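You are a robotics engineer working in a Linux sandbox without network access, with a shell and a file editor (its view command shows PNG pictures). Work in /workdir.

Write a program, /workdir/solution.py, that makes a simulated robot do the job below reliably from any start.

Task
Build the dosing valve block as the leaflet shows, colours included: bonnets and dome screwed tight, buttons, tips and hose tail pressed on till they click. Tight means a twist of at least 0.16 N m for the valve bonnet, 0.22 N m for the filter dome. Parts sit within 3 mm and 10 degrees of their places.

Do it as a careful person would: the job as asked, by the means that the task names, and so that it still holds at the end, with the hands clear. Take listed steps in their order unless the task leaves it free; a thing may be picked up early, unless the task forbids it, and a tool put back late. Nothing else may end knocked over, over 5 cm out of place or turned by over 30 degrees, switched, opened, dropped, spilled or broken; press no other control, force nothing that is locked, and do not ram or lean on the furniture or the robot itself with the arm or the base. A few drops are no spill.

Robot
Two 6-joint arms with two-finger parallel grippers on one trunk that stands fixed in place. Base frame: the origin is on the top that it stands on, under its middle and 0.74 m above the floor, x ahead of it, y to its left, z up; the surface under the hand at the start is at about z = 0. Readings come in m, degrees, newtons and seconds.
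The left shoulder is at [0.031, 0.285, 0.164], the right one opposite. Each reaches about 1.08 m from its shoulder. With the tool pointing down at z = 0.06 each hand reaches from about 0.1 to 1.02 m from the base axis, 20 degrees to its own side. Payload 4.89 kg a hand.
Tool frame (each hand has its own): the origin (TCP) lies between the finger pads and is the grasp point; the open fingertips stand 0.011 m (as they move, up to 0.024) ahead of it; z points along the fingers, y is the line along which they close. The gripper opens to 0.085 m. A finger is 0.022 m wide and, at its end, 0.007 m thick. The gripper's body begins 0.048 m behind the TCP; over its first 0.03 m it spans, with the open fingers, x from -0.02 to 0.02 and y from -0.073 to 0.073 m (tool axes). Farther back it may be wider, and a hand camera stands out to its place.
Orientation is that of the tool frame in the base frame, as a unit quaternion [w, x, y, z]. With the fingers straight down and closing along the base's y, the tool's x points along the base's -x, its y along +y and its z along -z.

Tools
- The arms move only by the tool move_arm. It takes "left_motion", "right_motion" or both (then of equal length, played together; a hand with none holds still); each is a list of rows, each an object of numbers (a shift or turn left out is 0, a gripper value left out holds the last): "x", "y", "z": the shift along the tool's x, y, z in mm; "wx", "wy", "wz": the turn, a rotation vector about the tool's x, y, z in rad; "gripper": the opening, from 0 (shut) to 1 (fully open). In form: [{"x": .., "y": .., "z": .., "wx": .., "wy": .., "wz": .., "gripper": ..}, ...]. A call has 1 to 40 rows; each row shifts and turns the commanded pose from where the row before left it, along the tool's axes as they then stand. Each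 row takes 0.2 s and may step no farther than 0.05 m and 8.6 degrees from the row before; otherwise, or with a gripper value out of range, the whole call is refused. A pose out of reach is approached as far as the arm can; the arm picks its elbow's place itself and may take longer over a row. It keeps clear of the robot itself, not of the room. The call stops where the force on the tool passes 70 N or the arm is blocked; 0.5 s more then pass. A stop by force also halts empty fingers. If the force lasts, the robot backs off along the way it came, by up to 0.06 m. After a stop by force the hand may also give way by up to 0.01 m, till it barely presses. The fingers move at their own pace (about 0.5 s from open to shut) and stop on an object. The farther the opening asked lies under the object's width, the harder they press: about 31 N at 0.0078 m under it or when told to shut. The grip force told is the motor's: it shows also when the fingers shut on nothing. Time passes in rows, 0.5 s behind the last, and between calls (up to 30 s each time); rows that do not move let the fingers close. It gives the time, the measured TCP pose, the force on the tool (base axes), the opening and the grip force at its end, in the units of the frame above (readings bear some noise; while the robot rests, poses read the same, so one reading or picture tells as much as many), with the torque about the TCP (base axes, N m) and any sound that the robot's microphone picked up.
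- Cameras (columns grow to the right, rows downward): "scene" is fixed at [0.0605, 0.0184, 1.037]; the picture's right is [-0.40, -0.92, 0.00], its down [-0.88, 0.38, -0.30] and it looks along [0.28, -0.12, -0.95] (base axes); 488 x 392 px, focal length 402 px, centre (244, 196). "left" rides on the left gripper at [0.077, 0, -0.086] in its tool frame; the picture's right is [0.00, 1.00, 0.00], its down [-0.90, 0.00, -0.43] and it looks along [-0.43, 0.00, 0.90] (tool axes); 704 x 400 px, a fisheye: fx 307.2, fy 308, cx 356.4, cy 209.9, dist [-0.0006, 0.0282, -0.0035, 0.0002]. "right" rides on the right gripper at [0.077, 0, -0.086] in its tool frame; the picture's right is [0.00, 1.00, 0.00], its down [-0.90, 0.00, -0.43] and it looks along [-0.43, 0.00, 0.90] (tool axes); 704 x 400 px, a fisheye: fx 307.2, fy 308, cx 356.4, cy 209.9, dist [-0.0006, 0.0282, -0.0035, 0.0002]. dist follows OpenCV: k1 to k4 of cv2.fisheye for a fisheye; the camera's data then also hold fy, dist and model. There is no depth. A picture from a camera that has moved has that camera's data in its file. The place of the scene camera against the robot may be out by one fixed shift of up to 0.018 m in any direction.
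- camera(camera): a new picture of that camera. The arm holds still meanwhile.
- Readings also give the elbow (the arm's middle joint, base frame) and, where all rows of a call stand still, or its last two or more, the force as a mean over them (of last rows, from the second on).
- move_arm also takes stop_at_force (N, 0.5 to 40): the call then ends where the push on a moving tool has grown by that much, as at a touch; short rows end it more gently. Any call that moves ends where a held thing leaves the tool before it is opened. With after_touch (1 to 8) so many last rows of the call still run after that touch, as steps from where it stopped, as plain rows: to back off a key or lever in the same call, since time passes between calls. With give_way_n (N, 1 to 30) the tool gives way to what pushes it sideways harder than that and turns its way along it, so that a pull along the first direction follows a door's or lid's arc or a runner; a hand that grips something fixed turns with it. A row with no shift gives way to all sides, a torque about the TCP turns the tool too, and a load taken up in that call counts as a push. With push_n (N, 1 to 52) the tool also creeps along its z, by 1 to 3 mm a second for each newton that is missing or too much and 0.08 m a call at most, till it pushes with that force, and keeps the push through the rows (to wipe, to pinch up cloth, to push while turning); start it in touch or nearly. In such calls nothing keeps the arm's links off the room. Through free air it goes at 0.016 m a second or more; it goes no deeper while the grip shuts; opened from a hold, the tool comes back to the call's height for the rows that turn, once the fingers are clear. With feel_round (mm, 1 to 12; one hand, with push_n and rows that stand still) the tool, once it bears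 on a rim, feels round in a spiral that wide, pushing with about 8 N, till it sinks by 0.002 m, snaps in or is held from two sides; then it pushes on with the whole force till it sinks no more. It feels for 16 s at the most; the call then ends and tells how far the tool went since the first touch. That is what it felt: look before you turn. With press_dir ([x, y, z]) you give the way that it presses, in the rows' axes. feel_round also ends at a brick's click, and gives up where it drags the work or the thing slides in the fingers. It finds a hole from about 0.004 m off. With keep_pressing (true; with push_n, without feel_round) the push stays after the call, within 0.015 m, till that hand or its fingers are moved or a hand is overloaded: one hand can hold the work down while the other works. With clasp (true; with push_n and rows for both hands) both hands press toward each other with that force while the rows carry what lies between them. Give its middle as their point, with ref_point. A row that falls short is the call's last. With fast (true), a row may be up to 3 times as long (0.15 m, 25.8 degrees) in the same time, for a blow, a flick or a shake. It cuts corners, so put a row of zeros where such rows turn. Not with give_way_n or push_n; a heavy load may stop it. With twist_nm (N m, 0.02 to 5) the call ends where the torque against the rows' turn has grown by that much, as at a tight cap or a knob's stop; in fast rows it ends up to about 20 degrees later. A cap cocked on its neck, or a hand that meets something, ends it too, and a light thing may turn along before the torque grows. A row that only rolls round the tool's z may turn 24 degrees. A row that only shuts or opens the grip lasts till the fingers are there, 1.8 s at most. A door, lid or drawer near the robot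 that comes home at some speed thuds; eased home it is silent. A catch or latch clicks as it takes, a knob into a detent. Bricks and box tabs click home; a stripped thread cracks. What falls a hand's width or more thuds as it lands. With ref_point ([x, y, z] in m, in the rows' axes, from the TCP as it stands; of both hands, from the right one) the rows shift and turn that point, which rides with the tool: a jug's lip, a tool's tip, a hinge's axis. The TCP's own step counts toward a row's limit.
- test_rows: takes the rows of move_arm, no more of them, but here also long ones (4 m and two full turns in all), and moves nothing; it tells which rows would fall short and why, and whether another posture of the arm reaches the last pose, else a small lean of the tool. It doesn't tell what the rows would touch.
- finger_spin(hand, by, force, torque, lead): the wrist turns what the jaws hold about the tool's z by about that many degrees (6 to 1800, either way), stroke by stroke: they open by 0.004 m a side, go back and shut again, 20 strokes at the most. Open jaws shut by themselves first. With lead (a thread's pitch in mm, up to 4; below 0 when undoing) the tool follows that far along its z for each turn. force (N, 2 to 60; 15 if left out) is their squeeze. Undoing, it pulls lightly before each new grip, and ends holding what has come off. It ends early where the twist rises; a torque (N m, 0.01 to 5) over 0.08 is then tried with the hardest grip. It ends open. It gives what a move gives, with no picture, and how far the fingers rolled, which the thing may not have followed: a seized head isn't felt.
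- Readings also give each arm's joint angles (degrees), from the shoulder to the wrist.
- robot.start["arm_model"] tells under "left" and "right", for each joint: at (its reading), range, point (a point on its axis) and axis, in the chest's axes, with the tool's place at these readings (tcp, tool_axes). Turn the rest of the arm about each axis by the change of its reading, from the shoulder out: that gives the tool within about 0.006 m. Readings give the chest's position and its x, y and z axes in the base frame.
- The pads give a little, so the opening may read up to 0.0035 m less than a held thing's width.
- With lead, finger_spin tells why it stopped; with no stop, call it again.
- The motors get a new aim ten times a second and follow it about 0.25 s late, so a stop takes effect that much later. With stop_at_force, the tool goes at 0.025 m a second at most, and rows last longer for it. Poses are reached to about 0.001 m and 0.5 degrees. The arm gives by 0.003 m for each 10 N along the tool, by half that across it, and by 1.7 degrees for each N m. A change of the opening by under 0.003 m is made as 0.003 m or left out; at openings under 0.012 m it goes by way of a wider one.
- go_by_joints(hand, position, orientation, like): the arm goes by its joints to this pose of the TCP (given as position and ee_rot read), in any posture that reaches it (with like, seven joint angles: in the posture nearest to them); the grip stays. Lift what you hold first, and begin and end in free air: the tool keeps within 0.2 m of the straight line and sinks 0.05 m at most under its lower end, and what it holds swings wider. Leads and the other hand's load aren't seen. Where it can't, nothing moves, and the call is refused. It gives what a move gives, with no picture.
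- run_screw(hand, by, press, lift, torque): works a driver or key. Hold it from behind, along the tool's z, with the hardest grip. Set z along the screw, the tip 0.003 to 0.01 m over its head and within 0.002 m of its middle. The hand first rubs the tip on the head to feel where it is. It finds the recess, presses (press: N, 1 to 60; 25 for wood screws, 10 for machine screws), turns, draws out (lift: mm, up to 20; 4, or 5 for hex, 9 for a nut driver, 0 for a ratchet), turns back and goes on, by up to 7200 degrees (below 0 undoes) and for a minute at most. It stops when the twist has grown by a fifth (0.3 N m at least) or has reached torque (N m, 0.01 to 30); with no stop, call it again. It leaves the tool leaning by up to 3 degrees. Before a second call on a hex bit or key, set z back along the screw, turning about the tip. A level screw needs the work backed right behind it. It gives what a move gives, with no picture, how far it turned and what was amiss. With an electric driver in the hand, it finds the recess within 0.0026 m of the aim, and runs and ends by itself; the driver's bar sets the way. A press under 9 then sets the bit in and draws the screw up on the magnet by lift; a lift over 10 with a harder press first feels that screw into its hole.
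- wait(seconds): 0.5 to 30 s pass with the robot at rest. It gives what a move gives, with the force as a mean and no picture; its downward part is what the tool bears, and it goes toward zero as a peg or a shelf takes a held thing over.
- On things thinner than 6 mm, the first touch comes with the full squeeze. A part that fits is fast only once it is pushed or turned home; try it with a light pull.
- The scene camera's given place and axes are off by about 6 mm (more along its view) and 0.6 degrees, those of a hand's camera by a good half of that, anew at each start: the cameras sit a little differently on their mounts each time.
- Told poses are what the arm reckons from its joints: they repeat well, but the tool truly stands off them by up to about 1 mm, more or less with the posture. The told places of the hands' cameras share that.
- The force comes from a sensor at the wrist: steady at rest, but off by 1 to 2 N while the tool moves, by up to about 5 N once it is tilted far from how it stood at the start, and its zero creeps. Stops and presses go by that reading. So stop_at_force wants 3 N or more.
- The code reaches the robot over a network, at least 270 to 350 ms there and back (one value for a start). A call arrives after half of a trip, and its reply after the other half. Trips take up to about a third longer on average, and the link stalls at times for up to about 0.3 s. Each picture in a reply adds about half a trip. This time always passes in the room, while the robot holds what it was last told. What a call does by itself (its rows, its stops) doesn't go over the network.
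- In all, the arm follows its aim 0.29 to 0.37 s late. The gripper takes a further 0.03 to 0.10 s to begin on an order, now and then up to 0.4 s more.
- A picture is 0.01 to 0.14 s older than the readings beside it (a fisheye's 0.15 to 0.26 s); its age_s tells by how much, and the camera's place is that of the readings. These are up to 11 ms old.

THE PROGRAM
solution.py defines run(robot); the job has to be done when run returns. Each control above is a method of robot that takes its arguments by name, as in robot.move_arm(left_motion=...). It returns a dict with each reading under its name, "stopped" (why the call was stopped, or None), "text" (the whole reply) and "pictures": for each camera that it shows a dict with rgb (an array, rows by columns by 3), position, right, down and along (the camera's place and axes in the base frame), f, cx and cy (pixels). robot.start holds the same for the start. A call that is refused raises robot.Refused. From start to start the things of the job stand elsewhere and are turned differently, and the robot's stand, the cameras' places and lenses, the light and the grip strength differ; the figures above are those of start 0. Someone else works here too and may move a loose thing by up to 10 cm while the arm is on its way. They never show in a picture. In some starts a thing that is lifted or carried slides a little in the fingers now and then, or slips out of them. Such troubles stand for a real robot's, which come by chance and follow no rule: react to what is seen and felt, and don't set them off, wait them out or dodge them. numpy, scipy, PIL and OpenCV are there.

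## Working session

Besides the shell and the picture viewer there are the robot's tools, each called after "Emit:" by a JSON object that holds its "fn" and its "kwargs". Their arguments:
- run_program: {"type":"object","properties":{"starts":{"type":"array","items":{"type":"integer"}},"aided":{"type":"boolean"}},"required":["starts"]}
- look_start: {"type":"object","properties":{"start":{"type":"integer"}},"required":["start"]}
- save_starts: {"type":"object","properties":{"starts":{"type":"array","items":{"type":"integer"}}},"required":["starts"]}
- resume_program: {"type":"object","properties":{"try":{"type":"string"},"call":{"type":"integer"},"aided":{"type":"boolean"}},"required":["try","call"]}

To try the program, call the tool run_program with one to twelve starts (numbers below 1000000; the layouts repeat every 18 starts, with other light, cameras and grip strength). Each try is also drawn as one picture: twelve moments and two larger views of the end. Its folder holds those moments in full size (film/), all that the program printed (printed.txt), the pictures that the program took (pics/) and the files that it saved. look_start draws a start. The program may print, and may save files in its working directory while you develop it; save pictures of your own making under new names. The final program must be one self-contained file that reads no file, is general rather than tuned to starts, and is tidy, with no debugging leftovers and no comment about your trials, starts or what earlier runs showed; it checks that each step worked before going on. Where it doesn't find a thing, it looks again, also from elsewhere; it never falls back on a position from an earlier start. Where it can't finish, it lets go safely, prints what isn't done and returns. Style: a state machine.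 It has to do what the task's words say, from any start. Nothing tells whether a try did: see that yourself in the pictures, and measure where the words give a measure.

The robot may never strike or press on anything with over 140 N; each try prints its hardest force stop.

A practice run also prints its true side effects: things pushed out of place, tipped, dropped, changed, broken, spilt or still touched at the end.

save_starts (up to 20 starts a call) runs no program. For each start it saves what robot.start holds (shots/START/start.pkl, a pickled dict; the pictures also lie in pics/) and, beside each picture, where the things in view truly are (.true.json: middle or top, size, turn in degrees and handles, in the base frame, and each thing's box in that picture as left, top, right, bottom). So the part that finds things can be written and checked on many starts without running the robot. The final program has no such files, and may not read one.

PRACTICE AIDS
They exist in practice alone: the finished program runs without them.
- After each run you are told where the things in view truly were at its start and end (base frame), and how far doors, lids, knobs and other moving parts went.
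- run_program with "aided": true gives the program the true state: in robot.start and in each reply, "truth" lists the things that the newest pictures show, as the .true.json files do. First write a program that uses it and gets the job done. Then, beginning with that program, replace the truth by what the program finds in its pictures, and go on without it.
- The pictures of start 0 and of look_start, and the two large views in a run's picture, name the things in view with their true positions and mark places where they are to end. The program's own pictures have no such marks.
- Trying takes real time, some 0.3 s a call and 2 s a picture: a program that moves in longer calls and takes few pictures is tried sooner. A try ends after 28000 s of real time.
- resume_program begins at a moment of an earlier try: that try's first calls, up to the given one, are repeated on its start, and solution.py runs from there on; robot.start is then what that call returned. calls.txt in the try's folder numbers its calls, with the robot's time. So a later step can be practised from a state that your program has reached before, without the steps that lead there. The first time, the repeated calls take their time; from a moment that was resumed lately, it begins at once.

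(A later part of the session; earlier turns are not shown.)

```bash
cd /workdir && cat src/f_block.py src/g_finding.py
```

```text
# ---------------------------------------------------------------- the block and its surroundings

BLOCK_HEIGHT, MAT_HEIGHT = 43.0, 9.0
PITCH = 90.0                    # between the bosses
FRONT = -52.0                   # the row of holes, from the bosses
LEFT, MIDDLE, RIGHT = PITCH, 0.0, -PITCH
LEAFLET_WIDTH, LEAFLET_DEPTH, LEAFLET_HEIGHT = 420.0, 184.0, 262.0


def boss(bore, height, ring=None):
    return Shape("boss", ring, [
        (0, -1, None), (28, -1, None), (28, 0, ring and ""), (26, 0, ring), (20.4, 0, ring and ""),
        (17, 0, None), (17, height, None), (bore + 1, height, ""), (bore, height, ""), (bore, height - 2, None),
        (0, height - 2, None)])


def hole(radius):
    return Shape("hole", None, [(0, -1, None), (radius + 2, -1, None), (radius + 2, 0, ""), (radius, 0, "dark"),
                                (0, 0, None)])


LANDMARKS = [(boss(10.7, 18), 0, LEFT), (boss(11.4, 16, "blue"), 0, MIDDLE), (boss(11.4, 16, "red"), 0, RIGHT),
             (hole(6), FRONT, LEFT), (hole(7.5), FRONT, MIDDLE), (hole(7.5), FRONT, RIGHT)]


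@dataclass(frozen=True)
class Block:
    """The block's frame: its origin lies on the top face under the middle boss, x points away."""
    origin: np.ndarray
    heading: float

    @property
    def R(self):
        return about_z(self.heading)

    def point(self, x, y, z=0.0):
        return np.stack(np.broadcast_arrays(x, y, z), axis=-1) @ self.R.T + self.origin

    def local(self, points):
        return (points - self.origin) @ self.R

    def box(self, low, high):
        low, high = np.array(low, float), np.array(high, float)
        return Box(self.point(*(low + high) / 2), self.R, (high - low) / 2)

    def seen_from(self, eye):
        marks = [Thing(shape, self.point(x, y, shape.height / 2), UP) for shape, x, y in LANDMARKS]
        return [np.concatenate(column) for column in zip(*(mark.seen_from(eye) for mark in marks))]


class Landmarks(Thing):
    """The block's bosses and holes as one thing, whose axis is the block's x."""

    @property
    def block(self):
        return Block(self.centre, heading_of(self.axis))

    def seen_from(self, eye):
        return self.block.seen_from(eye)


class Plan:
    """A grid of points on the table, and what the pictures show there."""

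    STEP = 3.0

    def __init__(self, views, height_at, seen=None):
        xs, ys = np.arange(30, 760, self.STEP), np.arange(-600, 600, self.STEP)
        self.points = np.stack([*np.meshgrid(xs, ys, indexing="ij"), np.zeros((len(xs), len(ys)))], axis=-1)
        self.points[..., 2] = height_at(self.points)
        self.sights = []
        for view in views:
            sparse = self.points[::3, ::3]
            weight = view.sees(sparse) * (300 / np.linalg.norm(sparse - view.eye, axis=-1)) ** 4
            if seen:
                weight *= seen(view.eye, sparse)
            weight = cv2.erode(np.float32(weight).repeat(3, 0).repeat(3, 1), np.ones((3, 3)))
            self.sights.append((view, np.float32(view.project(self.points)), weight[:len(xs), :len(ys)]))
        self.total = sum(weight for _, _, weight in self.sights) + 0.02

    def mean(self, value):
        return sum(value(view, pixels) * weight for view, pixels, weight in self.sights) / self.total

    def paint(self, paint):
        return self.mean(lambda view, pixels: view.read(paint, pixels))

    def clutter(self):
        """How much the edges round each point run in all directions, unlike those of a straight border."""
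        def measure(view, pixels):
            a, b, clear = cv2.split(cv2.GaussianBlur(view.read("grain", pixels), (0, 0), 5 / self.STEP))
            return clear - np.hypot(a, b)
        clutter = self.mean(measure)
        return clutter - cv2.medianBlur(np.uint8(255 * clutter.clip(0, 1)), 41) / 255

    def peaks(self, values, least, apart, most):
        values, found = values.copy(), []
        while len(found) < most and values.max() > least:
            i, j = np.unravel_index(values.argmax(), values.shape)
            found.append(self.points[i, j])
            cv2.circle(values, (int(j), int(i)), int(apart / self.STEP), 0, -1)
        return found


class Relief:
    """Things of one height that stand on the marked cells of a plan."""

    def __init__(self, plan, cells, top):
        self.corner, self.top = plan.points[0, 0, :2], top
        self.away = Plan.STEP * (ndimage.distance_transform_edt(~cells) - 0.5) if cells.any() else 999.0 + cells

    def distance(self, points):
        cells = np.moveaxis(points[..., :2] - self.corner, -1, 0) / Plan.STEP
        away = ndimage.map_coordinates(self.away, cells.reshape(2, -1), order=1, mode="nearest")
        return np.hypot(np.maximum(away.reshape(cells.shape[1:]), 0), np.maximum(points[..., 2] - self.top, 0))


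def find_block(views):
    """Finds the blue and the red ring a pitch apart; None if they don't show."""
    plan = Plan(views, lambda points: BLOCK_HEIGHT)
    radius = plan.STEP * np.hypot(*np.mgrid[-12:13, -12:13])
    ring, beside = abs(radius - 23) < 4, (radius < 15) | (abs(radius - 33) < 3)
    kernel = ring / ring.sum() - beside / beside.sum()
    blues, reds = (plan.peaks(cv2.filter2D(plan.paint(paint), -1, kernel), 0.15, 30, 4) for paint in ("blue", "red"))
    for blue in blues:
        for red in reds:
            if abs(np.linalg.norm(blue - red) - PITCH) < 9:
                return Block(blue, heading_of(blue - red) - 90)
    return None


def calibrate(camera, views, block):
    """Fits the camera's mounting and the block's pose to the pictures; None if they don't agree."""
    camera.error, camera.offset = np.zeros(6), np.zeros(3)
    spread, strayed = np.array([5, 5, 5, 1, 1, 1, 10, 10, 10, 4]), np.zeros(10)
    for reach in (12, 10, 8, 6, 4, 3, 2, 2):
        slopes, offsets, count = [], [], 0
        for view in views:
            view.update()
            points, tangents, _, _ = block.seen_from(view.eye)
            seen = view.sees(points)
            if not seen.any():
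                continue
            points = points[seen]
            offset, found, slope = view.find_edges(points, tangents[seen], reach)
            slopes.append(np.hstack([-slope @ view.tool_R, -np.radians(np.cross(points - view.eye, slope)) @ view.tool_R,
                                     slope, np.radians(np.cross(points - block.origin, slope))[:, 2:]])[found])
            offsets.append(offset[found])
            count += len(points)
        if count < 300:
            return None
        offsets = np.concatenate(offsets)
        step = robust_step(np.vstack(slopes), offsets, max(0.5, reach / 4), spread, strayed)
        strayed += step
        camera.error = strayed[:6].copy()
        block = Block(block.origin + step[6:9], block.heading + step[9])
    return block if (np.abs(offsets) < 0.8).sum() > 0.7 * count else None


def balance_white(camera, views, block):
    x, y = np.meshgrid(np.arange(-60.0, 21, 8), [-55.0, -45, -35, 35, 45, 55])
    points = block.point(x.ravel(), y.ravel())
    tones = np.vstack([view.read("tone", view.project(points))[view.sees(points)] for view in views])
    camera.white = 2 * np.log(np.median(tones, axis=0))


def find_leaflet(views, block):
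    """The frame in the middle of the leaflet's foot, found by its two slanting sides."""
    slope, shifts = np.array([LEAFLET_DEPTH, 0, LEAFLET_HEIGHT]), np.arange(-90, 90.1, 1.5)
    sides = np.vstack([np.outer(np.linspace(0.03, 0.55, 20), slope) + [0, y, 0]
                       for y in (-LEAFLET_WIDTH / 2, LEAFLET_WIDTH / 2)])
    best, found = -np.inf, None
    for back in np.arange(86, 117, 5.0):
        for turn in np.arange(-4.5, 4.6, 1.5):
            foot = Block(block.point(back, 0, -BLOCK_HEIGHT), block.heading + turn)
            points, moves = foot.point(*sides.T), np.outer(shifts, foot.R[:, 1])
            total = np.zeros(len(shifts))
            for view in views:
                shown = view.sees(points)
                if shown.any():
                    total += shown.sum() * view.support(points[shown], foot.R @ unit(slope), moves)
            if total.max() > best:
                best, found = total.max(), Block(foot.origin + moves[total.argmax()], foot.heading)
    return found


class Bench:
    """What stays put: the table, the block on its mat and the leaflet."""

    def __init__(self, block, leaflet):
        self.block, self.leaflet = block, leaflet
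        self.table = block.origin[2] - BLOCK_HEIGHT
        self.steps = [block.box([-230, -390, -60], [80, 390, MAT_HEIGHT - BLOCK_HEIGHT]),
                      block.box([-82, -148, -60], [42, 148, -30]),
                      block.box([-70, -125, -60], [30, 125, 0])]
        lean = np.degrees(np.arctan2(LEAFLET_DEPTH, LEAFLET_HEIGHT))
        length = np.hypot(LEAFLET_DEPTH, LEAFLET_HEIGHT)
        panel_R = leaflet.R @ about_y(lean)
        self.panel = Box(leaflet.origin + panel_R @ [30, 0, length / 2], panel_R,
                         np.array([33, LEAFLET_WIDTH / 2 + 2, length / 2 + 4]))
        self.top = Box(np.array([0, 0, self.table - 100]), np.eye(3), np.array([3000, 3000, 100]))
        self.bosses = [Post(block.point(0, y, height), 15.8) for y, height in ((LEFT, 18), (MIDDLE, 16), (RIGHT, 16))]
        self.fixtures = [self.panel, leaflet.box([0, -LEAFLET_WIDTH / 2, 0], [LEAFLET_DEPTH, LEAFLET_WIDTH / 2, 10]),
                         *self.bosses, *(Post(SHOULDER * [1, side, 1] + 70 * UP, 80) for side in (1, -1)),
                         Post(np.array([-20.0, 0, 900]), 70)]
        self.stands = self.bystanders = None

    @property
    def solids(self):
        return [self.top, *self.steps, *self.fixtures, self.stands, self.bystanders]

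    def find_props(self, views):
        """Notes the parts' wooden stands, and what is larger and warm in colour, as things to keep off."""
        plan = Plan(views, lambda points: self.ground(points) + 11, self.in_sight)
        wood, orange = plan.paint("wood") > 0.4, plan.paint("orange") > 0.6
        on_mat = self.ground(plan.points) > self.table
        stands = wood & on_mat & ~ndimage.binary_dilation(orange, iterations=2)
        large = ndimage.binary_opening(ndimage.binary_fill_holes(wood | orange) & ~on_mat, np.ones((9, 9)))
        self.stands = Relief(plan, ndimage.binary_fill_holes(stands), self.table + MAT_HEIGHT + 12.5)
        self.bystanders = Relief(plan, ndimage.binary_dilation(large, iterations=3), self.table + 95)

    def open_ground(self, points):
        """Which points lie where a part may be found."""
        x, y, _ = np.moveaxis(self.block.local(points), -1, 0)
        free = (x < 230) & (abs(y) < 500) & (self.bystanders.distance(points) > 5)
        for _, mark_x, mark_y in LANDMARKS:
            free &= np.hypot(x - mark_x, y - mark_y) > 12
        for solid in self.fixtures:
            free &= solid.distance(points) > 5
        return free

    def ground(self, points):
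        """The height of what lies under the points."""
        height = np.full(points.shape[:-1], self.table)
        for step in self.steps:
            inside = (np.abs((points - step.centre) @ step.R) < step.half)[..., :2].all(axis=-1)
            height = np.where(inside, step.centre[2] + step.half[2], height)
        return height

    def in_sight(self, eye, points):
        """Which points neither the block nor the leaflet hides from an eye."""
        hidden = np.False_
        for box in (self.steps[-1], self.panel):
            hidden = hidden | ray_hits_box((eye - box.centre) @ box.R, (points - eye) @ box.R, 1 - box.half, box.half - 1)
        return ~hidden


# ---------------------------------------------------------------- finding the parts

SURE, LIKELY, DOUBTFUL = 0.8, 0.5, 0.3      # scores of a match
LYING = {"stem": (98, 70), "nozzle": (90, 78), "hose tail": (90, 104), "gasket": ()}
RAISED = {"gasket": (0, 7), "hose tail": (0, 2), "tip": (0, 2)}       # by their stands
REVERSIBLE = ("spring", "gasket")


def resting(shape, point, axis):
    """The shape with this axis, lying or standing on the given point."""
    r, z = shape.corners.T
    drop = (r * np.hypot(axis[0], axis[1]) - (z - shape.height / 2) * axis[2]).max()
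    return Thing(shape, point + drop * UP, axis)


def axes_at(leans, apart):
    return [about_z(heading) @ about_y(lean)[:, 2] for lean in leans for heading in range(0, 360, apart)]


def lying_axes(shape):
    """The ways in which a shape can lie: on its head, level, or with one end of it on the ground."""
    return [-UP, *axes_at(LYING.get(shape.name, (90,)), 15)]


def disc(radius, step):
    points = lattice(*[np.arange(-radius, radius + 0.1, step)] * 2, [0], 0)[:, :3]
    return points[np.linalg.norm(points, axis=1) <= radius]


class Finder:
    """Finds parts in a set of pictures, in which the given solids may hide them."""

    def __init__(self, bench, views, screens=()):
        self.bench, self.views, self.screens = bench, views, screens

    def shown(self, view, points):
        shown = view.sees(points) & self.bench.in_sight(view.eye, points)
        if self.screens and shown.any():
            rays = unit(view.eye - points)
            for screen in self.screens:
                ahead = ((screen.centre - points) * rays).sum(axis=1, keepdims=True)
                near = np.linalg.norm(points + np.maximum(ahead, 0) * rays - screen.centre, axis=1) < screen.shape.reach
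                along = np.maximum(ahead[near] + screen.shape.reach * np.linspace(-1, 1, 25), 1.5)
                walk = points[near, None] + along[..., None] * rays[near, None]
                shown[near] &= screen.distance(walk).min(axis=1) > -0.2
        return shown

    def around(self, point):
        """A finder with the three pictures that show a point best."""
        points = point + np.vstack([12 * np.eye(3), -12 * np.eye(3)[:2]])
        views = [view for view in self.views if (view.sees(points) & self.bench.in_sight(view.eye, points)).mean() > 0.6]
        return Finder(self.bench, sorted(views, key=lambda view: np.linalg.norm(view.eye - point))[:3], self.screens)

    def rate(self, thing, shifts):
        """How well the pictures bear out a thing's outline and paints, for each shifted copy of it."""
        total, weights = np.zeros(len(shifts)), 0.0
        for view in self.views:
            edges, tangents, faces, paints = thing.seen_from(view.eye)
            on_edge, on_face = np.split(self.shown(view, np.vstack([edges, faces])), [len(edges)])
            if on_edge.sum() < 8 or not on_face.any():
                continue
            thin = max(1, on_edge.sum() // 45) if len(shifts) > 1 else 1
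            outline = view.support(edges[on_edge][::thin], tangents[on_edge][::thin], shifts)
            pixels, paints = view.project(faces[on_face][::thin] + shifts[:, None]), paints[on_face][::thin]
            colour = sum(view.read(paint, pixels[:, paints == paint]).sum(axis=1) for paint in set(paints)) / len(paints)
            total += on_edge.mean() * outline * ramp(colour, 0.25, 0.9)
            weights += on_edge.mean()
        return total / max(weights, 0.5 * len(self.views), 0.5) / thing.shape.par

    def slid(self, thing, shifts):
        """The thing, shifted by the best of the given shifts."""
        scores = self.rate(thing, shifts)
        return replace(thing, centre=thing.centre + shifts[scores.argmax()], score=float(scores.max()))

    def edges_of(self, thing, reach):
        """For each piece of a thing's outline in each picture: where it is, and what View.find_edges tells."""
        pieces = [(np.zeros((0, 3)), np.zeros(0), np.zeros(0, bool), np.zeros((0, 3)))]
        for view in self.views:
            edges, tangents, _, _ = thing.seen_from(view.eye)
            seen = self.shown(view, edges)
            if seen.any():
                pieces.append((edges[seen], *view.find_edges(edges[seen], tangents[seen], reach)))
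        return [np.concatenate(column) for column in zip(*pieces)]

    def snugness(self, thing):
        """The share of a thing's outline that lies right on an edge of the pictures."""
        _, offsets, found, _ = self.edges_of(thing, 2)
        return (found * np.exp(-(offsets / 0.7) ** 2)).sum() / (len(found) + 5)

    def refine(self, thing, spread, axes=np.eye(3)):
        """Moves a thing onto the pictures' edges; spread says how far it may shift along and turn about the axes."""
        strayed = np.zeros(6)
        for reach in (4, 3, 2, 2):
            points, offsets, found, slopes = self.edges_of(thing, reach)
            slopes = np.hstack([slopes @ axes, np.radians(np.cross(points - thing.centre, slopes)) @ axes])
            # The errors along an outline hang together, so a picture counts as a few readings only.
            trust = min(1, np.sqrt((20 * len(self.views) + 1) / (found.sum() + 1)))
            step = robust_step(slopes[found], offsets[found], max(0.5, reach / 4), trust * np.array(spread), strayed)
            strayed += step
            thing = replace(thing, centre=thing.centre + axes @ step[:3], axis=rotation(axes @ step[3:]) @ thing.axis)
        return self.slid(thing, np.zeros((1, 3)))

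    def settle(self, thing):
        """Refines a guess; a thing stands straight unless leaning fits it clearly better."""
        free = self.refine(thing, [6, 6, 2, 10, 10, 10])
        if abs(free.axis[2]) < 0.98:
            return free
        straight = self.refine(replace(free, axis=np.sign(free.axis[2]) * UP), [6, 6, 1, 0.01, 0.01, 0.01])
        return free if free.score > straight.score + 0.06 else straight

    def search(self, shape, point, axes, radius, tries=3):
        """The best match of a shape near a point, resting with one of the given axes; None if there is none."""
        finder = self.around(point)
        if not finder.views:
            return None
        shifts = disc(radius, np.linalg.norm(finder.views[0].eye - point) / 125)
        grounds = self.bench.ground(point + shifts)
        guesses = [finder.slid(resting(shape, np.append(point[:2], ground + raised), axis), shifts[grounds == ground])
                   for ground, axis in product(set(grounds), axes)
                   for raised in (RAISED.get(shape.name, (0,)) if axis[2] > 0.9 else (0,))]
        guesses = sorted(guesses, key=lambda guess: -guess.score)[:tries]
        return max((finder.settle(guess) for guess in guesses if guess.score > 0.25),
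                   key=lambda match: match.score, default=None)

    def tidied(self, thing):
        """The thing, no lower than the ground lets it be, and right side up if that is all the same."""
        if thing.shape.name in REVERSIBLE and thing.lean > 90:
            thing = thing.flipped()
        lowest = resting(thing.shape, np.append(thing.centre[:2], self.bench.ground(thing.centre)), thing.axis).centre
        return replace(thing, centre=lowest) if 0 < lowest[2] - thing.centre[2] < 3 else thing

    def examine(self, shape, point, radius):
        """The best match of a shape that rests near a point in any way, with its two ends told apart."""
        match = self.search(shape, point, [UP, *lying_axes(shape), *axes_at((35, 72), 20)], radius, tries=6)
        if match and shape.name not in REVERSIBLE:
            other = self.settle(self.slid(match.flipped(), np.outer(np.arange(-4, 4.1, 0.5), match.axis)))
            match = max(match, other, key=lambda thing: self.snugness(thing) + 0.5 * thing.score - 0.25 * (thing.lean > 130))
        return match and self.tidied(match)

    def follow(self, thing):
        """Where a resting thing is now, if it has moved by a few millimetres at most."""
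        spread = [2, 2, 0.3, 0.01, 0.01, 0.01 if thing.lean < 1 else 5]
        return max((self.refine(start, spread) for start in (thing, self.slid(thing, disc(6, 0.8)))),
                   key=lambda match: match.score - 0.03 * np.linalg.norm(match.centre - thing.centre))

    def in_hand(self, thing, tool_R):
        """Where a held thing sits between the pads: about as it was taken, or where it has slid to."""
        kept = self.refine(thing, [1, 0.3, 0.5, 0.5, 2, 0.5], tool_R)
        shifts = np.outer(np.arange(-9, 9.1, 0.7), tool_R[:, 0])
        turned = [replace(thing, axis=rotation(turn * tool_R[:, 1]) @ thing.axis) for turn in range(-24, 25, 6)]
        start = max((self.slid(guess, shifts) for guess in turned), key=lambda guess: guess.score)
        slid = self.refine(start, [2, 0.3, 2, 0.5, 6, 0.5], tool_R)
        return slid if self.snugness(slid) > self.snugness(kept) + 0.08 else kept

    def block_now(self):
        """The block as the pictures show it, if they bear that out; else as it was known."""
        block = self.bench.block
        marks = self.refine(Landmarks(LANDMARKS[0][0], block.origin, block.R[:, 0]), [1, 1, 0.01, 0.01, 0.01, 0.2])
        return marks.block if self.snugness(marks) > 0.4 else block

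    def survey(self, wanted, known):
        """Finds as many of each shape as wanted, keeping off the things already known."""
        plan = Plan(self.views, lambda points: self.bench.ground(points) + 11, self.bench.in_sight)
        free, clutter = self.bench.open_ground(plan.points), plan.clutter()
        matches = []
        for upright, shape in product((True, False), sorted(wanted, key=lambda shape: shape.paint in GREYS)):
            likely = cv2.GaussianBlur(plan.paint(shape.paint), (0, 0), shape.radius / 2 / plan.STEP)
            if shape.paint in GREYS:
                likely = clutter * (0.7 + likely) * (upright | (self.bench.stands.away > 6))
                for thing in known + [match for match in matches if match.score > SURE]:
                    likely *= thing.distance(plan.points) > 8
            radius = max(14, (0.7 if shape.paint in GREYS else 0.4) * shape.height)
            for spot in plan.peaks(likely * free, 0.06, 0.7 * shape.radius + 10, 50 if upright else 20):
                sure = [match for match in matches if match.score > SURE]
                if not upright and sum(match.shape is shape for match in sure) >= wanted[shape]:
                    break
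                if any(thing.distance(spot) < (8 if thing.shape is shape else 0) for thing in known + sure):
                    continue
                match = self.search(shape, spot, [UP] if upright else lying_axes(shape), radius)
                if match and self.bench.open_ground(match.centre) and not any(map(match.overlaps, known)):
                    matches = [other for other in matches if not match.beats(other)]
                    matches += [] if any(other.beats(match) for other in matches) else [match]
        found = []
        for match in sorted(matches, key=self.promise, reverse=True):
            if (match.score > DOUBTFUL and not any(map(match.overlaps, found))
                    and sum(thing.shape is match.shape for thing in found) < wanted[match.shape]):
                found.append(match)
        return [self.tidied(match) for match in found]

    def promise(self, match):
        """A match's score, less for what is rare: a part on its head, or on the block."""
        on_block = self.bench.ground(match.centre) > self.bench.table + MAT_HEIGHT + 1
        return match.score * (1 - match.lean / 500) * (0.6 if on_block else 1)
```

```bash
cd /workdir && cat src/h_steps.py src/i_planning.py; cat devsol.py lg.py dev.py lib.py pm.py
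```

```text
# ---------------------------------------------------------------- the leaflet's steps

@dataclass(frozen=True)
class Step:
    """Where a part goes on the block. The heights are those of its foot over the block's top."""
    shape: Shape
    x: float
    y: float
    rim: float          # where it meets what it goes into or over
    caught: float       # from where on it can be let go
    home: float         # where it ends
    push: float = 0.0       # N, with which it is pushed there
    clicks: bool = False
    torque: float = 0.0     # N m, for a part that is screwed on

    def __str__(self):
        colour = f"{self.shape.paint} " if self.shape.name in ("stem", "button", "nozzle", "tip") else ""
        column = {LEFT: "left", MIDDLE: "middle", RIGHT: "right"}[self.y]
        return f"{colour}{self.shape.name} ({column})"

    def thing(self, block, foot):
        return Thing(self.shape, block.point(self.x, self.y, foot + self.shape.height / 2), UP, 1.0)


THREAD_LEAD = 1.5
VALVES = {MIDDLE: ("blue", "white", "yellow"), RIGHT: ("red", "black", "purple")}
STEPS = [
    Step(GASKET, 0, LEFT, 18, 21, 0),
    *(Step(SEAT, 0, y, 16, 12.5, 10, push=6) for y in VALVES),
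    Step(FILTER, 0, LEFT, 18, 13, 10, push=6),
    *(Step(STEMS[paints[0]], 0, y, 24, 8, 0, push=5) for y, paints in VALVES.items()),
    *(Step(SPRING, 0, y, 72, 45, 29) for y in VALVES),
    Step(DOME, 0, LEFT, 52, 13, 5.5, torque=0.3),
    *(Step(BONNET, 0, y, 72, 10, 2, torque=0.22) for y in VALVES),
    *(Step(BUTTONS[paints[0]], 0, y, 72, 68.5, 63.5, push=14, clicks=True) for y, paints in VALVES.items()),
    *(Step(NOZZLES[paints[1]], FRONT, y, 0, -8, -17, push=8) for y, paints in VALVES.items()),
    Step(TAIL, FRONT, LEFT, 0, -4, -10, push=16, clicks=True),
    *(Step(TIPS[paints[2]], FRONT, y, 18, 12.5, 8, push=13, clicks=True) for y, paints in VALVES.items())]


@dataclass(frozen=True)
class Hold:
    """How the jaws take a shape. The heights are counted along its axis."""
    width: float        # what they close on
    low: float          # the stretch that has this width
    high: float
    height: float       # the point that they aim at
    depth: float        # how far the fingertips reach past it
    squeeze: float = 0.0    # the opening asked
    beside: float = 0.0     # how far off the axis they close

    def bears_out(self, gap):
        """Whether the shut jaws read as they do on the part."""
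        return max(self.squeeze + 1.2, self.width - 4) < gap < self.width + 2


HOLDS = {"gasket": Hold(9.4, 0, 5, 2.5, 4, squeeze=6, beside=16.7),
         "seat": Hold(21.8, 1.5, 14, 11, 3, squeeze=16.5),
         "filter": Hold(20, 0, 42, 31, 6),
         "stem": Hold(7.8, 29, 70, 54, 7),
         "spring": Hold(14.2, 0, 20, 13, 5),
         "dome": Hold(38.6, 11, 56, 38, 7),
         "bonnet": Hold(39.4, 0, 50, 38, 7),
         "button": Hold(25.8, 0, 11, 8, 4),
         "nozzle": Hold(21.8, 17, 35, 27, 5),
         "hose tail": Hold(11.6, 21, 41, 32, 7),
         "tip": Hold(13.4, 10, 22, 16.3, 3.5)}
TOPPLING = ("stem", "hose tail", "tip")     # can't be stood on the mat


# ---------------------------------------------------------------- planning

TOUCH = 0.7             # the least room that a planned pose leaves
HOVER = 45.0            # over a grasp
CLEAR = 22.0            # of a held part over the rim that it is to pass
TALLEST = 92.0          # what a loose part may reach over the table
SHOVE = 25.0
HEADINGS = np.arange(-210, 211, 15)


@dataclass
class Grasp:
    arm: Arm
    pose: Pose          # where the jaws close
    hold: Hold
    opening: float      # with which they come down
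    held: Thing         # the part in the tool's frame
    goal: Pose = None   # where the part is let go
    staged: bool = False    # whether that is a spot on the mat, from where it is taken anew

    @property
    def width(self):
        return self.hold.width

    @property
    def by_the_ends(self):
        return abs(self.held.axis[1]) > 0.7

    @property
    def slant(self):
        """The tilt of the tool at which the part is upright."""
        return float(np.degrees(np.arctan2(self.held.axis[0], -self.held.axis[2])))

    @property
    def rights(self):
        """Whether the arm can tilt the part upright."""
        return not self.by_the_ends and -62 < self.slant < 72

    def pose_for(self, centre, heading, tilt):
        """The tool pose that brings the part's middle to a point."""
        pose = Pose(centre, heading, tilt)
        return pose.shifted(-pose.R @ self.held.centre)


class Planner:
    """Chooses poses and ways that keep the arms off the bench, the given things and each other.

    shake adds that much chance to the costs, so that a new try differs from the last.
    """

    def __init__(self, bench, arms, things, shake=0.0):
        self.bench, self.arms, self.things = bench, arms, things
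        self.centres = np.array([thing.centre for thing in things]).reshape(-1, 1, 3)
        self.reaches = np.array([thing.shape.reach for thing in things])
        self.resting = {arm: arm_balls(arm.side, arm.rest) for arm in arms}
        self.shake, self.dice = shake, np.random.default_rng(int(shake))

    def room(self, arm, pose, gap, held=None):
        """The least distance of the hand and what it holds from anything, less a margin for the bulk."""
        limbs = arm_balls(arm.side, pose)
        if limbs is None:
            return -np.inf
        hand = [finger_balls(round(min(gap, FULL_GAP), 1)), HAND_BODY + [0, 0, 0, 5]] + ([held.balls()] if held else [])
        balls = np.vstack([carried(np.vstack(hand), pose), limbs + [0, 0, 0, 10]])
        points, radii = balls[:, :3], balls[:, 3]
        near = (np.linalg.norm(points - self.centres, axis=-1) - radii).min(axis=1) - self.reaches < 15
        solids = self.bench.solids + [thing for thing, is_near in zip(self.things, near) if is_near]
        other = next(balls for owner, balls in self.resting.items() if owner is not arm)
        apart = np.linalg.norm(limbs[:, None, :3] - other[:, :3], axis=-1) - limbs[:, 3:] - other[:, 3] - 30
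        return min(apart.min(), *((solid.distance(points) - radii).min() for solid in solids))

    def route(self, arm, goal, gap, held=None):
        """The stops of a free way up, across and down to a pose; None if there is none."""
        start, hub = arm.pose, Pose(np.array([330.0, 170 * arm.side, 0]))
        height = max(start.p[2], goal.p[2])
        if np.linalg.norm((goal.p - start.p)[:2]) > 40:
            hang = np.linalg.norm(held.centre) + held.shape.reach if held else 0
            height = max(height, self.bench.table + TALLEST + max(hang, fingertip(0)))
        for margin in (10, 3):
            for via in ([], [replace(start, tilt=0), replace(goal, tilt=0)], [hub]):
                for lift in (0, 20, 45, 80, 130):
                    stops = [pose.at_height(height + lift) for pose in (start, *via, goal)]
                    poses = stops[:1] + [pose for a, b in zip(stops, stops[1:]) for pose in eased(a, b, 16)]
                    if all(self.room(arm, pose, gap, held) > margin for pose in poses):
                        return stops + [goal]
        return None

    def viewpoints(self, arm, thing, direction):
        """Free poses from which the camera sees a thing from about this direction, the best first."""
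        options = []
        for heading, tilt in product(HEADINGS[::2], (-25, -12, 0, 14, 28, 45, 62)):
            pose = Pose(thing.centre, heading, tilt)
            miss = angle_between(pose.R @ arm.camera.told_R[:, 2], -direction)
            cost = miss + 0.05 * abs(heading - arm.pose.heading) + 0.04 * abs(heading) + 0.05 * abs(tilt)
            options += [(cost + 0.3 * more, pose.shifted(pose.R @ [-6, 0, -24 - thing.shape.reach - more]))
                        for more in (0, 25, 60, 110)]
        for _, pose in sorted(options, key=lambda option: option[0]):
            eye = pose.p + pose.R @ arm.camera.told_p
            if (self.bench.in_sight(eye, thing.centre)
                    and all(self.room(arm, pose.shifted(rise * UP), FULL_GAP) > 6 for rise in (0, 25))):
                yield pose

    def grasps(self, thing, choices, cost_of):
        """The free ones of the given ways to take a thing, the best first; cost_of may rule one out by None."""
        queue = [(cost + self.shake * self.dice.random(), k, 0, grasp) for k, (cost, grasp) in enumerate(choices)]
        heapq.heapify(queue)
        whole = Planner(self.bench, self.arms, self.things + [thing])
        while queue:
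            cost, k, stage, grasp = heapq.heappop(queue)
            arm, pose = grasp.arm, grasp.pose
            if stage == 0:
                more = cost_of(grasp)
            elif stage == 1:
                free = (all(whole.room(arm, pose.shifted(rise * UP), grasp.opening) > TOUCH for rise in (0, 15, HOVER))
                        and whole.room(arm, pose, grasp.width + 3) > -0.5)
                more = sum(12 * (self.room(arm, pose, grasp.opening + wider) < TOUCH) for wider in (3, 6)) if free else None
            else:
                yield grasp
                continue
            if more is not None:
                heapq.heappush(queue, (cost + more, k, stage + 1, grasp))

    def above_ground(self, pose, width):
        """The pose, raised so far that the fingertips clear the ground."""
        corners = carried(lattice([-11, 11], [-width / 2 - 3, width / 2 + 3], [fingertip(width)], 0), pose)[:, :3]
        return pose.shifted(max(0, (self.bench.ground(corners) + TOUCH + 0.2 - corners[:, 2]).max()) * UP)

    def ways_across(self, thing):
        """Poses at which the pads close on enough of a thing's sides, each with its cost."""
        hold = HOLDS[thing.shape.name]
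        plumb = abs(thing.axis[2]) > 0.99
        headings = HEADINGS if plumb else heading_of(thing.axis) + np.arange(-360, 361, 180)
        tilts = (0, 12, -12, 25, -25, 40, 55, -45, 65) if plumb else range(-60, 71, 5)
        if thing.shape is GASKET and thing.at(0)[2] - self.bench.ground(thing.centre) > 3:
            # Its wall is taken between the rails on which it lies.
            headings = self.bench.block.heading + np.array([-105, -90, -75, 75, 90, 105])
        shifts = [(0, 0), (3, 0), (6, 0)] if plumb else list(product(np.arange(-12, 13, 2.0), (0, 3)))
        band = np.array([thing.at(height) for height in np.arange(hold.low + 0.25, hold.high, 0.5)])
        tip = fingertip(hold.width)
        for heading, tilt in product(headings[abs(headings) < 235], tilts):
            aimed = Pose(thing.at(hold.height), heading, tilt)
            R = aimed.R
            aimed = self.above_ground(aimed.shifted(R @ [0, hold.beside, hold.depth - tip]), hold.width)
            for slide, rise in shifts:
                pose = aimed.shifted(slide * thing.axis + rise * UP)
                x, _, z = ((band - pose.p) @ R).T
                contact = 0.5 * ((abs(x) < 10) & (z < tip - 0.8)).sum()
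                if contact >= min(4.5, 0.6 * (hold.high - hold.low)):
                    cost = 2.5 * max(0, 10 - contact) + (2 if plumb else 0.4) * abs(slide) + 2 * rise
                    yield cost, pose, hold, thing.held_at(pose)

    def ways_along(self, thing):
        """Poses at which the pads close on the ends of a lying thing, each with its cost."""
        shape = thing.shape
        hold = Hold(shape.height, 0, shape.height, shape.height / 2, 0)
        headings = heading_of(thing.axis) + np.arange(-270, 271, 180)
        for heading, tilt, depth in product(headings[abs(headings) < 235], range(-40, 41, 10), (0.8, 0.3, -0.2)):
            pose = Pose(thing.centre, heading, tilt)
            pose = self.above_ground(pose.shifted(pose.R[:, 2] * (depth * shape.radius - fingertip(hold.width))), hold.width)
            yield 80 - 20 * depth, pose, hold, thing.held_at(pose)

    def choices(self, thing):
        """The conceivable ways to take a thing, each with its cost."""
        ways = list(self.ways_across(thing))
        if thing.shape.name in REVERSIBLE and thing.lean > 30:
            ways += self.ways_across(thing.flipped())
        elif 80 < thing.lean < 100:
            ways += self.ways_along(thing)
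        return [(cost + 0.08 * abs(pose.heading) + 4 * (12 - spare) + 10 * arm.parked
                 + 0.1 * max(0, -arm.side * (pose.p[1] + 30)), Grasp(arm, pose, hold, hold.width + spare, held))
                for (cost, pose, hold, held), arm, spare in product(ways, self.arms, (12, 7))]

    def cost_to_right(self, grasp):
        if not grasp.rights:
            return None
        tilt, slant = grasp.pose.tilt, grasp.slant
        return abs(tilt) if abs(slant - tilt) < 10 else ((tilt - 15) ** 2 + (slant - 10) ** 2) / 100

    def cost_to_fit(self, grasp, step):
        """None where the fingers are in the way, or where a part to be screwed isn't held along the tool."""
        if not grasp.rights or (step.torque and abs(grasp.slant) > 13):
            return None
        pose = grasp.pose_for(step.thing(self.bench.block, step.caught).centre, 0, grasp.slant)
        balls = carried(finger_balls(round(grasp.width, 1)), pose)
        below = [thing for thing in self.things if np.linalg.norm(thing.centre - pose.p) < 70]
        if min((solid.distance(balls[:, :3]) - balls[:, 3]).min() for solid in
               (self.bench.steps[-1], *self.bench.bosses, *below)) < TOUCH:
            return None
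        return self.cost_to_right(grasp)

    def way_in(self, grasp, step):
        """The pose at which a grasp has brought its part far enough into its place; None if there is none."""
        centre, width = step.thing(self.bench.block, step.caught).centre, grasp.width
        for heading in sorted(HEADINGS, key=lambda heading: abs(heading) + 0.3 * abs(heading - grasp.pose.heading)):
            pose = grasp.pose_for(centre, heading, grasp.slant)
            if all(self.room(grasp.arm, pose.shifted(rise * UP), gap) > TOUCH for rise, gap in (
                    (0, width), (0, width + 8), (20, width + 8), (step.rim - step.caught + 50, width))):
                return pose
        return None

    def free_spots(self, near):
        """Points on the mat with room around them."""
        x, y = np.meshgrid(np.arange(-200.0, 51, 10), np.arange(-360.0, 361, 10))
        points = self.bench.block.point(x.ravel(), y.ravel(), MAT_HEIGHT - BLOCK_HEIGHT)
        solids = [*self.bench.steps[1:], *self.bench.fixtures, self.bench.stands, self.bench.bystanders, *self.things]
        room = np.min([solid.distance(points + 10 * UP) for solid in solids], axis=0)
        costs = np.where(room > 34, np.linalg.norm(points - near, axis=1) - 8 * np.minimum(room, 55), np.inf)
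        while np.isfinite(costs.min()):
            spot = points[costs.argmin()]
            yield spot
            costs[np.linalg.norm(points - spot, axis=1) < 50] = np.inf

    def ways_down(self, grasp, upright):
        """Poses that stand or lay the held part on the mat, each with the part as it then rests."""
        tilt = grasp.slant
        if not upright:
            tilt = grasp.pose.tilt if grasp.by_the_ends else min(wrap(tilt + np.array([-90, 90])), key=abs)
        headings = sorted(HEADINGS[::2], key=lambda heading: abs(heading - grasp.pose.heading) + 0.5 * abs(heading))
        for spot in islice(self.free_spots(grasp.pose.p), 6):
            for heading in headings:
                rested = resting(grasp.held.shape, spot, Pose(spot, heading, tilt).R @ grasp.held.axis)
                pose = grasp.pose_for(rested.centre, heading, tilt)
                if all(self.room(grasp.arm, pose.shifted((rise + 1.5) * UP), grasp.width + wider) > TOUCH
                       for rise, wider in ((0, 0), (0, 10), (HOVER + 40, 10))):
                    yield pose, rested
                    if upright:
                        break

    def plan(self, thing, step, regrasps=2):
        """A grasp that fits the thing, or else sets it down so that it can be fitted; None if there is none."""
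        choices = self.choices(thing)
        for grasp in islice(self.grasps(thing, choices, lambda grasp: self.cost_to_fit(grasp, step)), 20):
            goal = self.way_in(grasp, step)
            if goal:
                return replace(grasp, goal=goal)
        for more, upright in product(range(regrasps), (True, False)):
            if upright and thing.shape.name in TOPPLING or not upright and step.torque and not more:
                continue
            cost_of = self.cost_to_right if upright else lambda grasp: 0.5 * abs(grasp.pose.tilt)
            ways = ((grasp, *way) for grasp in islice(self.grasps(thing, choices, cost_of), 20)
                    for way in self.ways_down(grasp, upright))
            for grasp, goal, rested in islice(ways, 4 if more or upright else 14):
                if self.plan(rested, step, more):
                    return replace(grasp, goal=goal, staged=True)
        return None

    def shoves(self, thing):
        """Ways to push a thing into the open with shut fingers, the best first: the arm, from where and to where."""
        bench, options = self.bench, []
        foot = np.append(thing.centre[:2], bench.ground(thing.centre))
        solids = [*(step for step in bench.steps if step.distance(step.centre * [1, 1, 0] + (foot[2] + 1) * UP) < 0),
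                  *bench.fixtures, bench.stands, bench.bystanders, *self.things]
        for heading in heading_of(thing.axis) + np.arange(0, 360, 30):
            path = thing.centre + np.outer(np.arange(10, SHOVE + 1, 5), level(heading))
            room = np.min([solid.distance(path) for solid in solids], axis=0)
            if room.min() > thing.shape.radius:
                lengthwise = abs(level(heading) @ thing.axis)
                options.append((self.shake * self.dice.random() - min(room[-1], 45) - 25 * lengthwise, heading))
        for (_, heading), arm in product(sorted(options), self.arms):
            way = level(heading)
            for tilt, turn, rise in product((0, 30, 50), sorted(HEADINGS[::2], key=abs)[:7], (1, 5, 9.5)):
                pose = Pose(foot, turn, tilt)
                pose = self.above_ground(pose.shifted(-fingertip(0) * pose.R[:, 2]), 0).shifted(rise * UP)
                poses = [pose.shifted(along * way) for along in np.arange(-thing.shape.reach - 26, 0, 3)]
                depths = np.array([(balls[:, 3] - thing.distance(balls[:, :3])).max()
                                   for balls in (carried(finger_balls(0), pose) for pose in poses)])
                if depths[0] < -3 and depths.max() > 3:
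                    touch = poses[np.argmax(depths > 0)]
                    start, end = touch.shifted(-9 * way), touch.shifted(SHOVE * way)
                    passed = [start.shifted(HOVER * UP), start, *eased(start, end, 8), end.shifted(HOVER * UP)]
                    if all(self.room(arm, pose, 0) > TOUCH for pose in passed):
                        yield arm, start, end
                        break
import sys,glob,traceback; sys.path.insert(0,'/workdir')
from dev import *
exec(compile(''.join(open(f).read() for f in sorted(glob.glob('/workdir/src/*.py'))),'SRC','exec'))
def T(t): return 'None' if not t else '%s %s %s l%.1f h%.0f s%.2f'%(t.shape.paint,t.shape.name,np.round(t.centre,1),t.lean,heading_of(t.axis),t.score)
def P(p): return '%s h%.0f t%.1f'%(np.round(p.p,1),p.heading,p.tilt)
def spy(cls,name,fmt):
    f=getattr(cls,name)
    def g(s,*a,**k):
        t0=time.process_time(); r=f(s,*a,**k); log('   ',name,fmt(s,a,r),'cpu%.1f'%(time.process_time()-t0)); return r
    setattr(cls,name,g)
spy(Finder,'examine',lambda s,a,r:T(r)+(' snug %.2f n%d'%(s.snugness(r),len(s.views)) if r else ''))
spy(Finder,'follow',lambda s,a,r:T(r)+' d%s snug %.2f'%(np.round(r.centre-a[0].centre,1),s.snugness(r)))
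spy(Finder,'in_hand',lambda s,a,r:'%s d%s turn%s s%.2f snug %.2f'%(r.shape.name,np.round((r.centre-a[0].centre)@a[1],1),np.round(np.degrees(np.cross(a[0].axis,r.axis))@a[1],1),r.score,s.snugness(r)))
spy(Finder,'block_now',lambda s,a,r:'%s %.2f snug %.2f'%(np.round(r.origin,2),r.heading,s.snugness(Landmarks(GASKET,r.origin,r.R[:,0]))))
spy(Finder,'survey',lambda s,a,r:''.join('\n      '+T(t) for t in r))
SUM=[]
def run(robot):
    R=Rec(robot); job=Job(R); state=job.survey; trail=[]
    try:
        while state:
            n=state.__name__; st=str(job.step) if job.progress<len(STEPS) else 'end'; R.tag=f'{job.progress} {n}'; log('==',n,st,dict(job.tries) or '')
            pickle.dump(dict(calls=R.calls,state=n,progress=job.progress,bench=job.bench and (job.bench.block.origin,job.bench.block.heading,job.bench.leaflet.origin,job.bench.leaflet.heading),cams={a.name:a.camera.__dict__ for a in job.arms},
                loose=[(SHAPES.index(t.shape),t.centre,t.axis,t.score) for t in job.loose],part=job.part and (SHAPES.index(job.part.shape),job.part.centre,job.part.axis,job.part.score),
                held=job.grasp and (SHAPES.index(job.grasp.held.shape),job.grasp.held.centre,job.grasp.held.axis,1.),pic=R.n),open('states.pk','ab'))
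            sb=job.tries['setback']; state=state()
            if n=='plan' and job.grasp: g=job.grasp; log('    ',g.arm.name,P(g.pose),'open %.0f'%g.opening,'>',P(g.goal),'STAGED' if g.staged else '')
            if job.tries['setback']>sb or n in('search','shove'): trail.append(f'{job.progress}:{n}')
    except Exception:
        log(traceback.format_exc()); print(traceback.format_exc()[-500:])
    print('done',job.progress,'t%.0f cpu%.0f'%(R.last['time_s'],time.process_time()),' '.join(trail))
import sys,re
run=sys.argv[1]; L=open(f'/workdir/runs/{run}/log.txt').read().split('\n'); mode=sys.argv[2] if len(sys.argv)>2 else ''
if mode:
    a,b=map(int,mode.split('-')); on=False
    for l in L:
        m=re.match(r'#(\d+)',l)
        if m: on=a<=int(m.group(1))<=b
        if on: print(re.sub(r"\{'stop_at_force': ([\d.]+)\}",r'f\1',l)[:230])
else:
    n=0; out=''
    for l in L:
        m=re.match(r'#(\d+)',l)
        if m:
            n=m.group(1)
            if 'heard' in l or 'left the' in l or 'finger' in l or 'feel' in l: out+=' <'+re.sub(r'.*?(heard.*|the held.*|fingers rolled.*|feel.*)',r'\1',l)[:70]+'>'
        elif l.startswith('== choose'): print(out); out=f'#{n} '+l[10:]+':'
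        elif l.startswith('=='): out+=' '+l.split()[1].upper()[:4]
        else: out+=' '+re.sub(r' +',' ',re.sub(r'cpu0\.\d','',l)).strip()
    print(out)
import sys,os,pickle,glob,json,time
import numpy as np
np.set_printoptions(suppress=True,linewidth=200,precision=2)
LOG=None
def log(*a):
    global LOG
    if LOG is None: LOG=open('log.txt','w')
    print(*a,file=LOG,flush=True)
class Rec:
    """wraps the robot: logs calls and saves pictures"""
    def __init__(s,robot): s.r=robot; s.start=robot.start; s.Refused=robot.Refused; s.last=robot.start; s.n=0; s.calls=0; s.tag=''; s.t0=time.time()
    def _note(s,name,kw,r):
        s.calls+=1
        if 'left_position' in r: s.last=r
        h=kw.get('hand') or ('left' if 'left_motion' in kw else 'right')
        if name in('camera','test_rows'): return
        o={k:v for k,v in kw.items() if not k.endswith('motion') and k!='hand'}
        extra=[l for l in r.get('text','').split('\n') if l.strip() and not any(l.startswith(p) for p in('time_s','left_','right_','chest'))]
        extra=[l for l in extra if 'joints allow' not in l and not l.startswith('stopped')]; st=(r['stopped'] or '').replace('the force on the tool changed by as much as was asked','TOUCH').split('; the commanded')[0]
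        log(f"#{s.calls} {time.time()-s.t0:.0f}/{r['time_s']:.0f}s {name[:6]} {h[0]}",np.round(np.array(r[h+'_position'])*1000,1),'F',np.round(r[h+'_force'],1),'Tz %.2f'%r[h+'_wrist_torque'][2],'g %.1f/%.0f'%(r[h+'_finger_gap']*1000,r[h+'_gripper_force']),o or '',st,' | '.join(extra)[:400])
    def camera(s,camera):
        r=s.r.camera(camera=camera); s.n+=1; s._note('camera',{},r)
        pickle.dump((camera,r['pictures'][camera],{k:v for k,v in s.last.items() if k not in('pictures','truth')},s.tag,r.get('truth')),open(f'p{s.n:03d}.pkl','wb')); log(f'#{s.calls} pic {s.n}',s.tag); return r
    def __getattr__(s,name):
        f=getattr(s.r,name)
        def g(**kw):
            r=f(**kw); s._note(name,kw,r); return r
        return g
import glob,pickle,json,os,time,sys
SRC=''.join(open(f).read() for f in sorted(glob.glob('/workdir/src/*.py')))
exec(compile(SRC,'SRC','exec'))
np.set_printoptions(suppress=True,linewidth=200,precision=2)
A=lambda *x:np.array(x,float)
def loadrun(run):
    d=f'/workdir/runs/{run}/'; k=int(run.split('start')[1]); cams={}; vs=[]
    for f in sorted(glob.glob(d+'p[0-9]*.pkl')):
        rec=pickle.load(open(f,'rb')); h,pic,r=rec[:3]
        if h not in cams:
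            c=Camera.__new__(Camera); c.told_R=about_y(-25.47)@about_z(90); c.told_p=A(77,0,-86); c.error=np.zeros(6); c.offset=np.zeros(3); c.white=np.full(3,4.8); cams[h]=c
        v=View(cams[h],pic,1000*np.array(r[h+'_position']),1000*r[h+'_finger_gap']); v.tag=rec[3] if len(rec)>3 else ''; v.truth=rec[4] if len(rec)>4 else None; v.h=h; v.n=int(f[-7:-4]); vs.append(v)
    return cams,vs
def crop(v,c,half=28,s=5,things=(),pts=None):
    im=cv2.resize(v.rgb[...,::-1],None,fx=1,fy=1); u=v.project(np.array(c,float)); px=half*307/np.linalg.norm(c-v.eye); k=half*s/px
    M=np.array([[-k,0,half*s+k*u[0]],[0,-k,half*s+k*u[1]]]); o=cv2.warpAffine(im,M,(2*half*s,2*half*s),flags=cv2.INTER_CUBIC)
    P=[t.seen_from(v.eye)[0] for t in things]+([pts] if pts is not None else [])
    for p in P:
        for q in v.project(p[v.sees(p)])@M[:,:2].T+M[:,2]: cv2.circle(o,tuple(np.round(q).astype(int)),1 if s>3 else 0,(0,255,255),-1)
    return o
def grid(ims,cols,dst='/workdir/v/a.png'):
    from mont import mont
    mont(list(ims),dst,cols,1,rot=False)
import sys,pickle,cv2
from mont import mont
def pm(run,ids,dst='v/a.png',cols=4,s=1.6,box=(256,130,456,330)):
    ims=[]
    for i in ids:
        rec=pickle.load(open(f'/workdir/runs/{run}/p{i:03d}.pkl','rb')); im=rec[1]['rgb'][...,::-1]
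        if box: im=im[box[1]:box[3],box[0]:box[2]]
        im=cv2.rotate(cv2.resize(im,None,fx=s,fy=s,interpolation=cv2.INTER_CUBIC),cv2.ROTATE_180); cv2.putText(im,f'{i} {rec[3]}',(3,14),0,.45,(0,255,255),1); ims.append(im)
    mont(ims,dst,cols,1,rot=False)
if __name__=='__main__':
    a=sys.argv; kw={}
    if len(a)>3: kw['cols']=int(a[3]); kw['s']=float(a[4])
    if len(a)>5: kw['box']=None if a[5]=='-' else tuple(map(int,a[5].split(',')))
    pm(a[1],[int(i) for i in a[2].split(',')],**kw)
```

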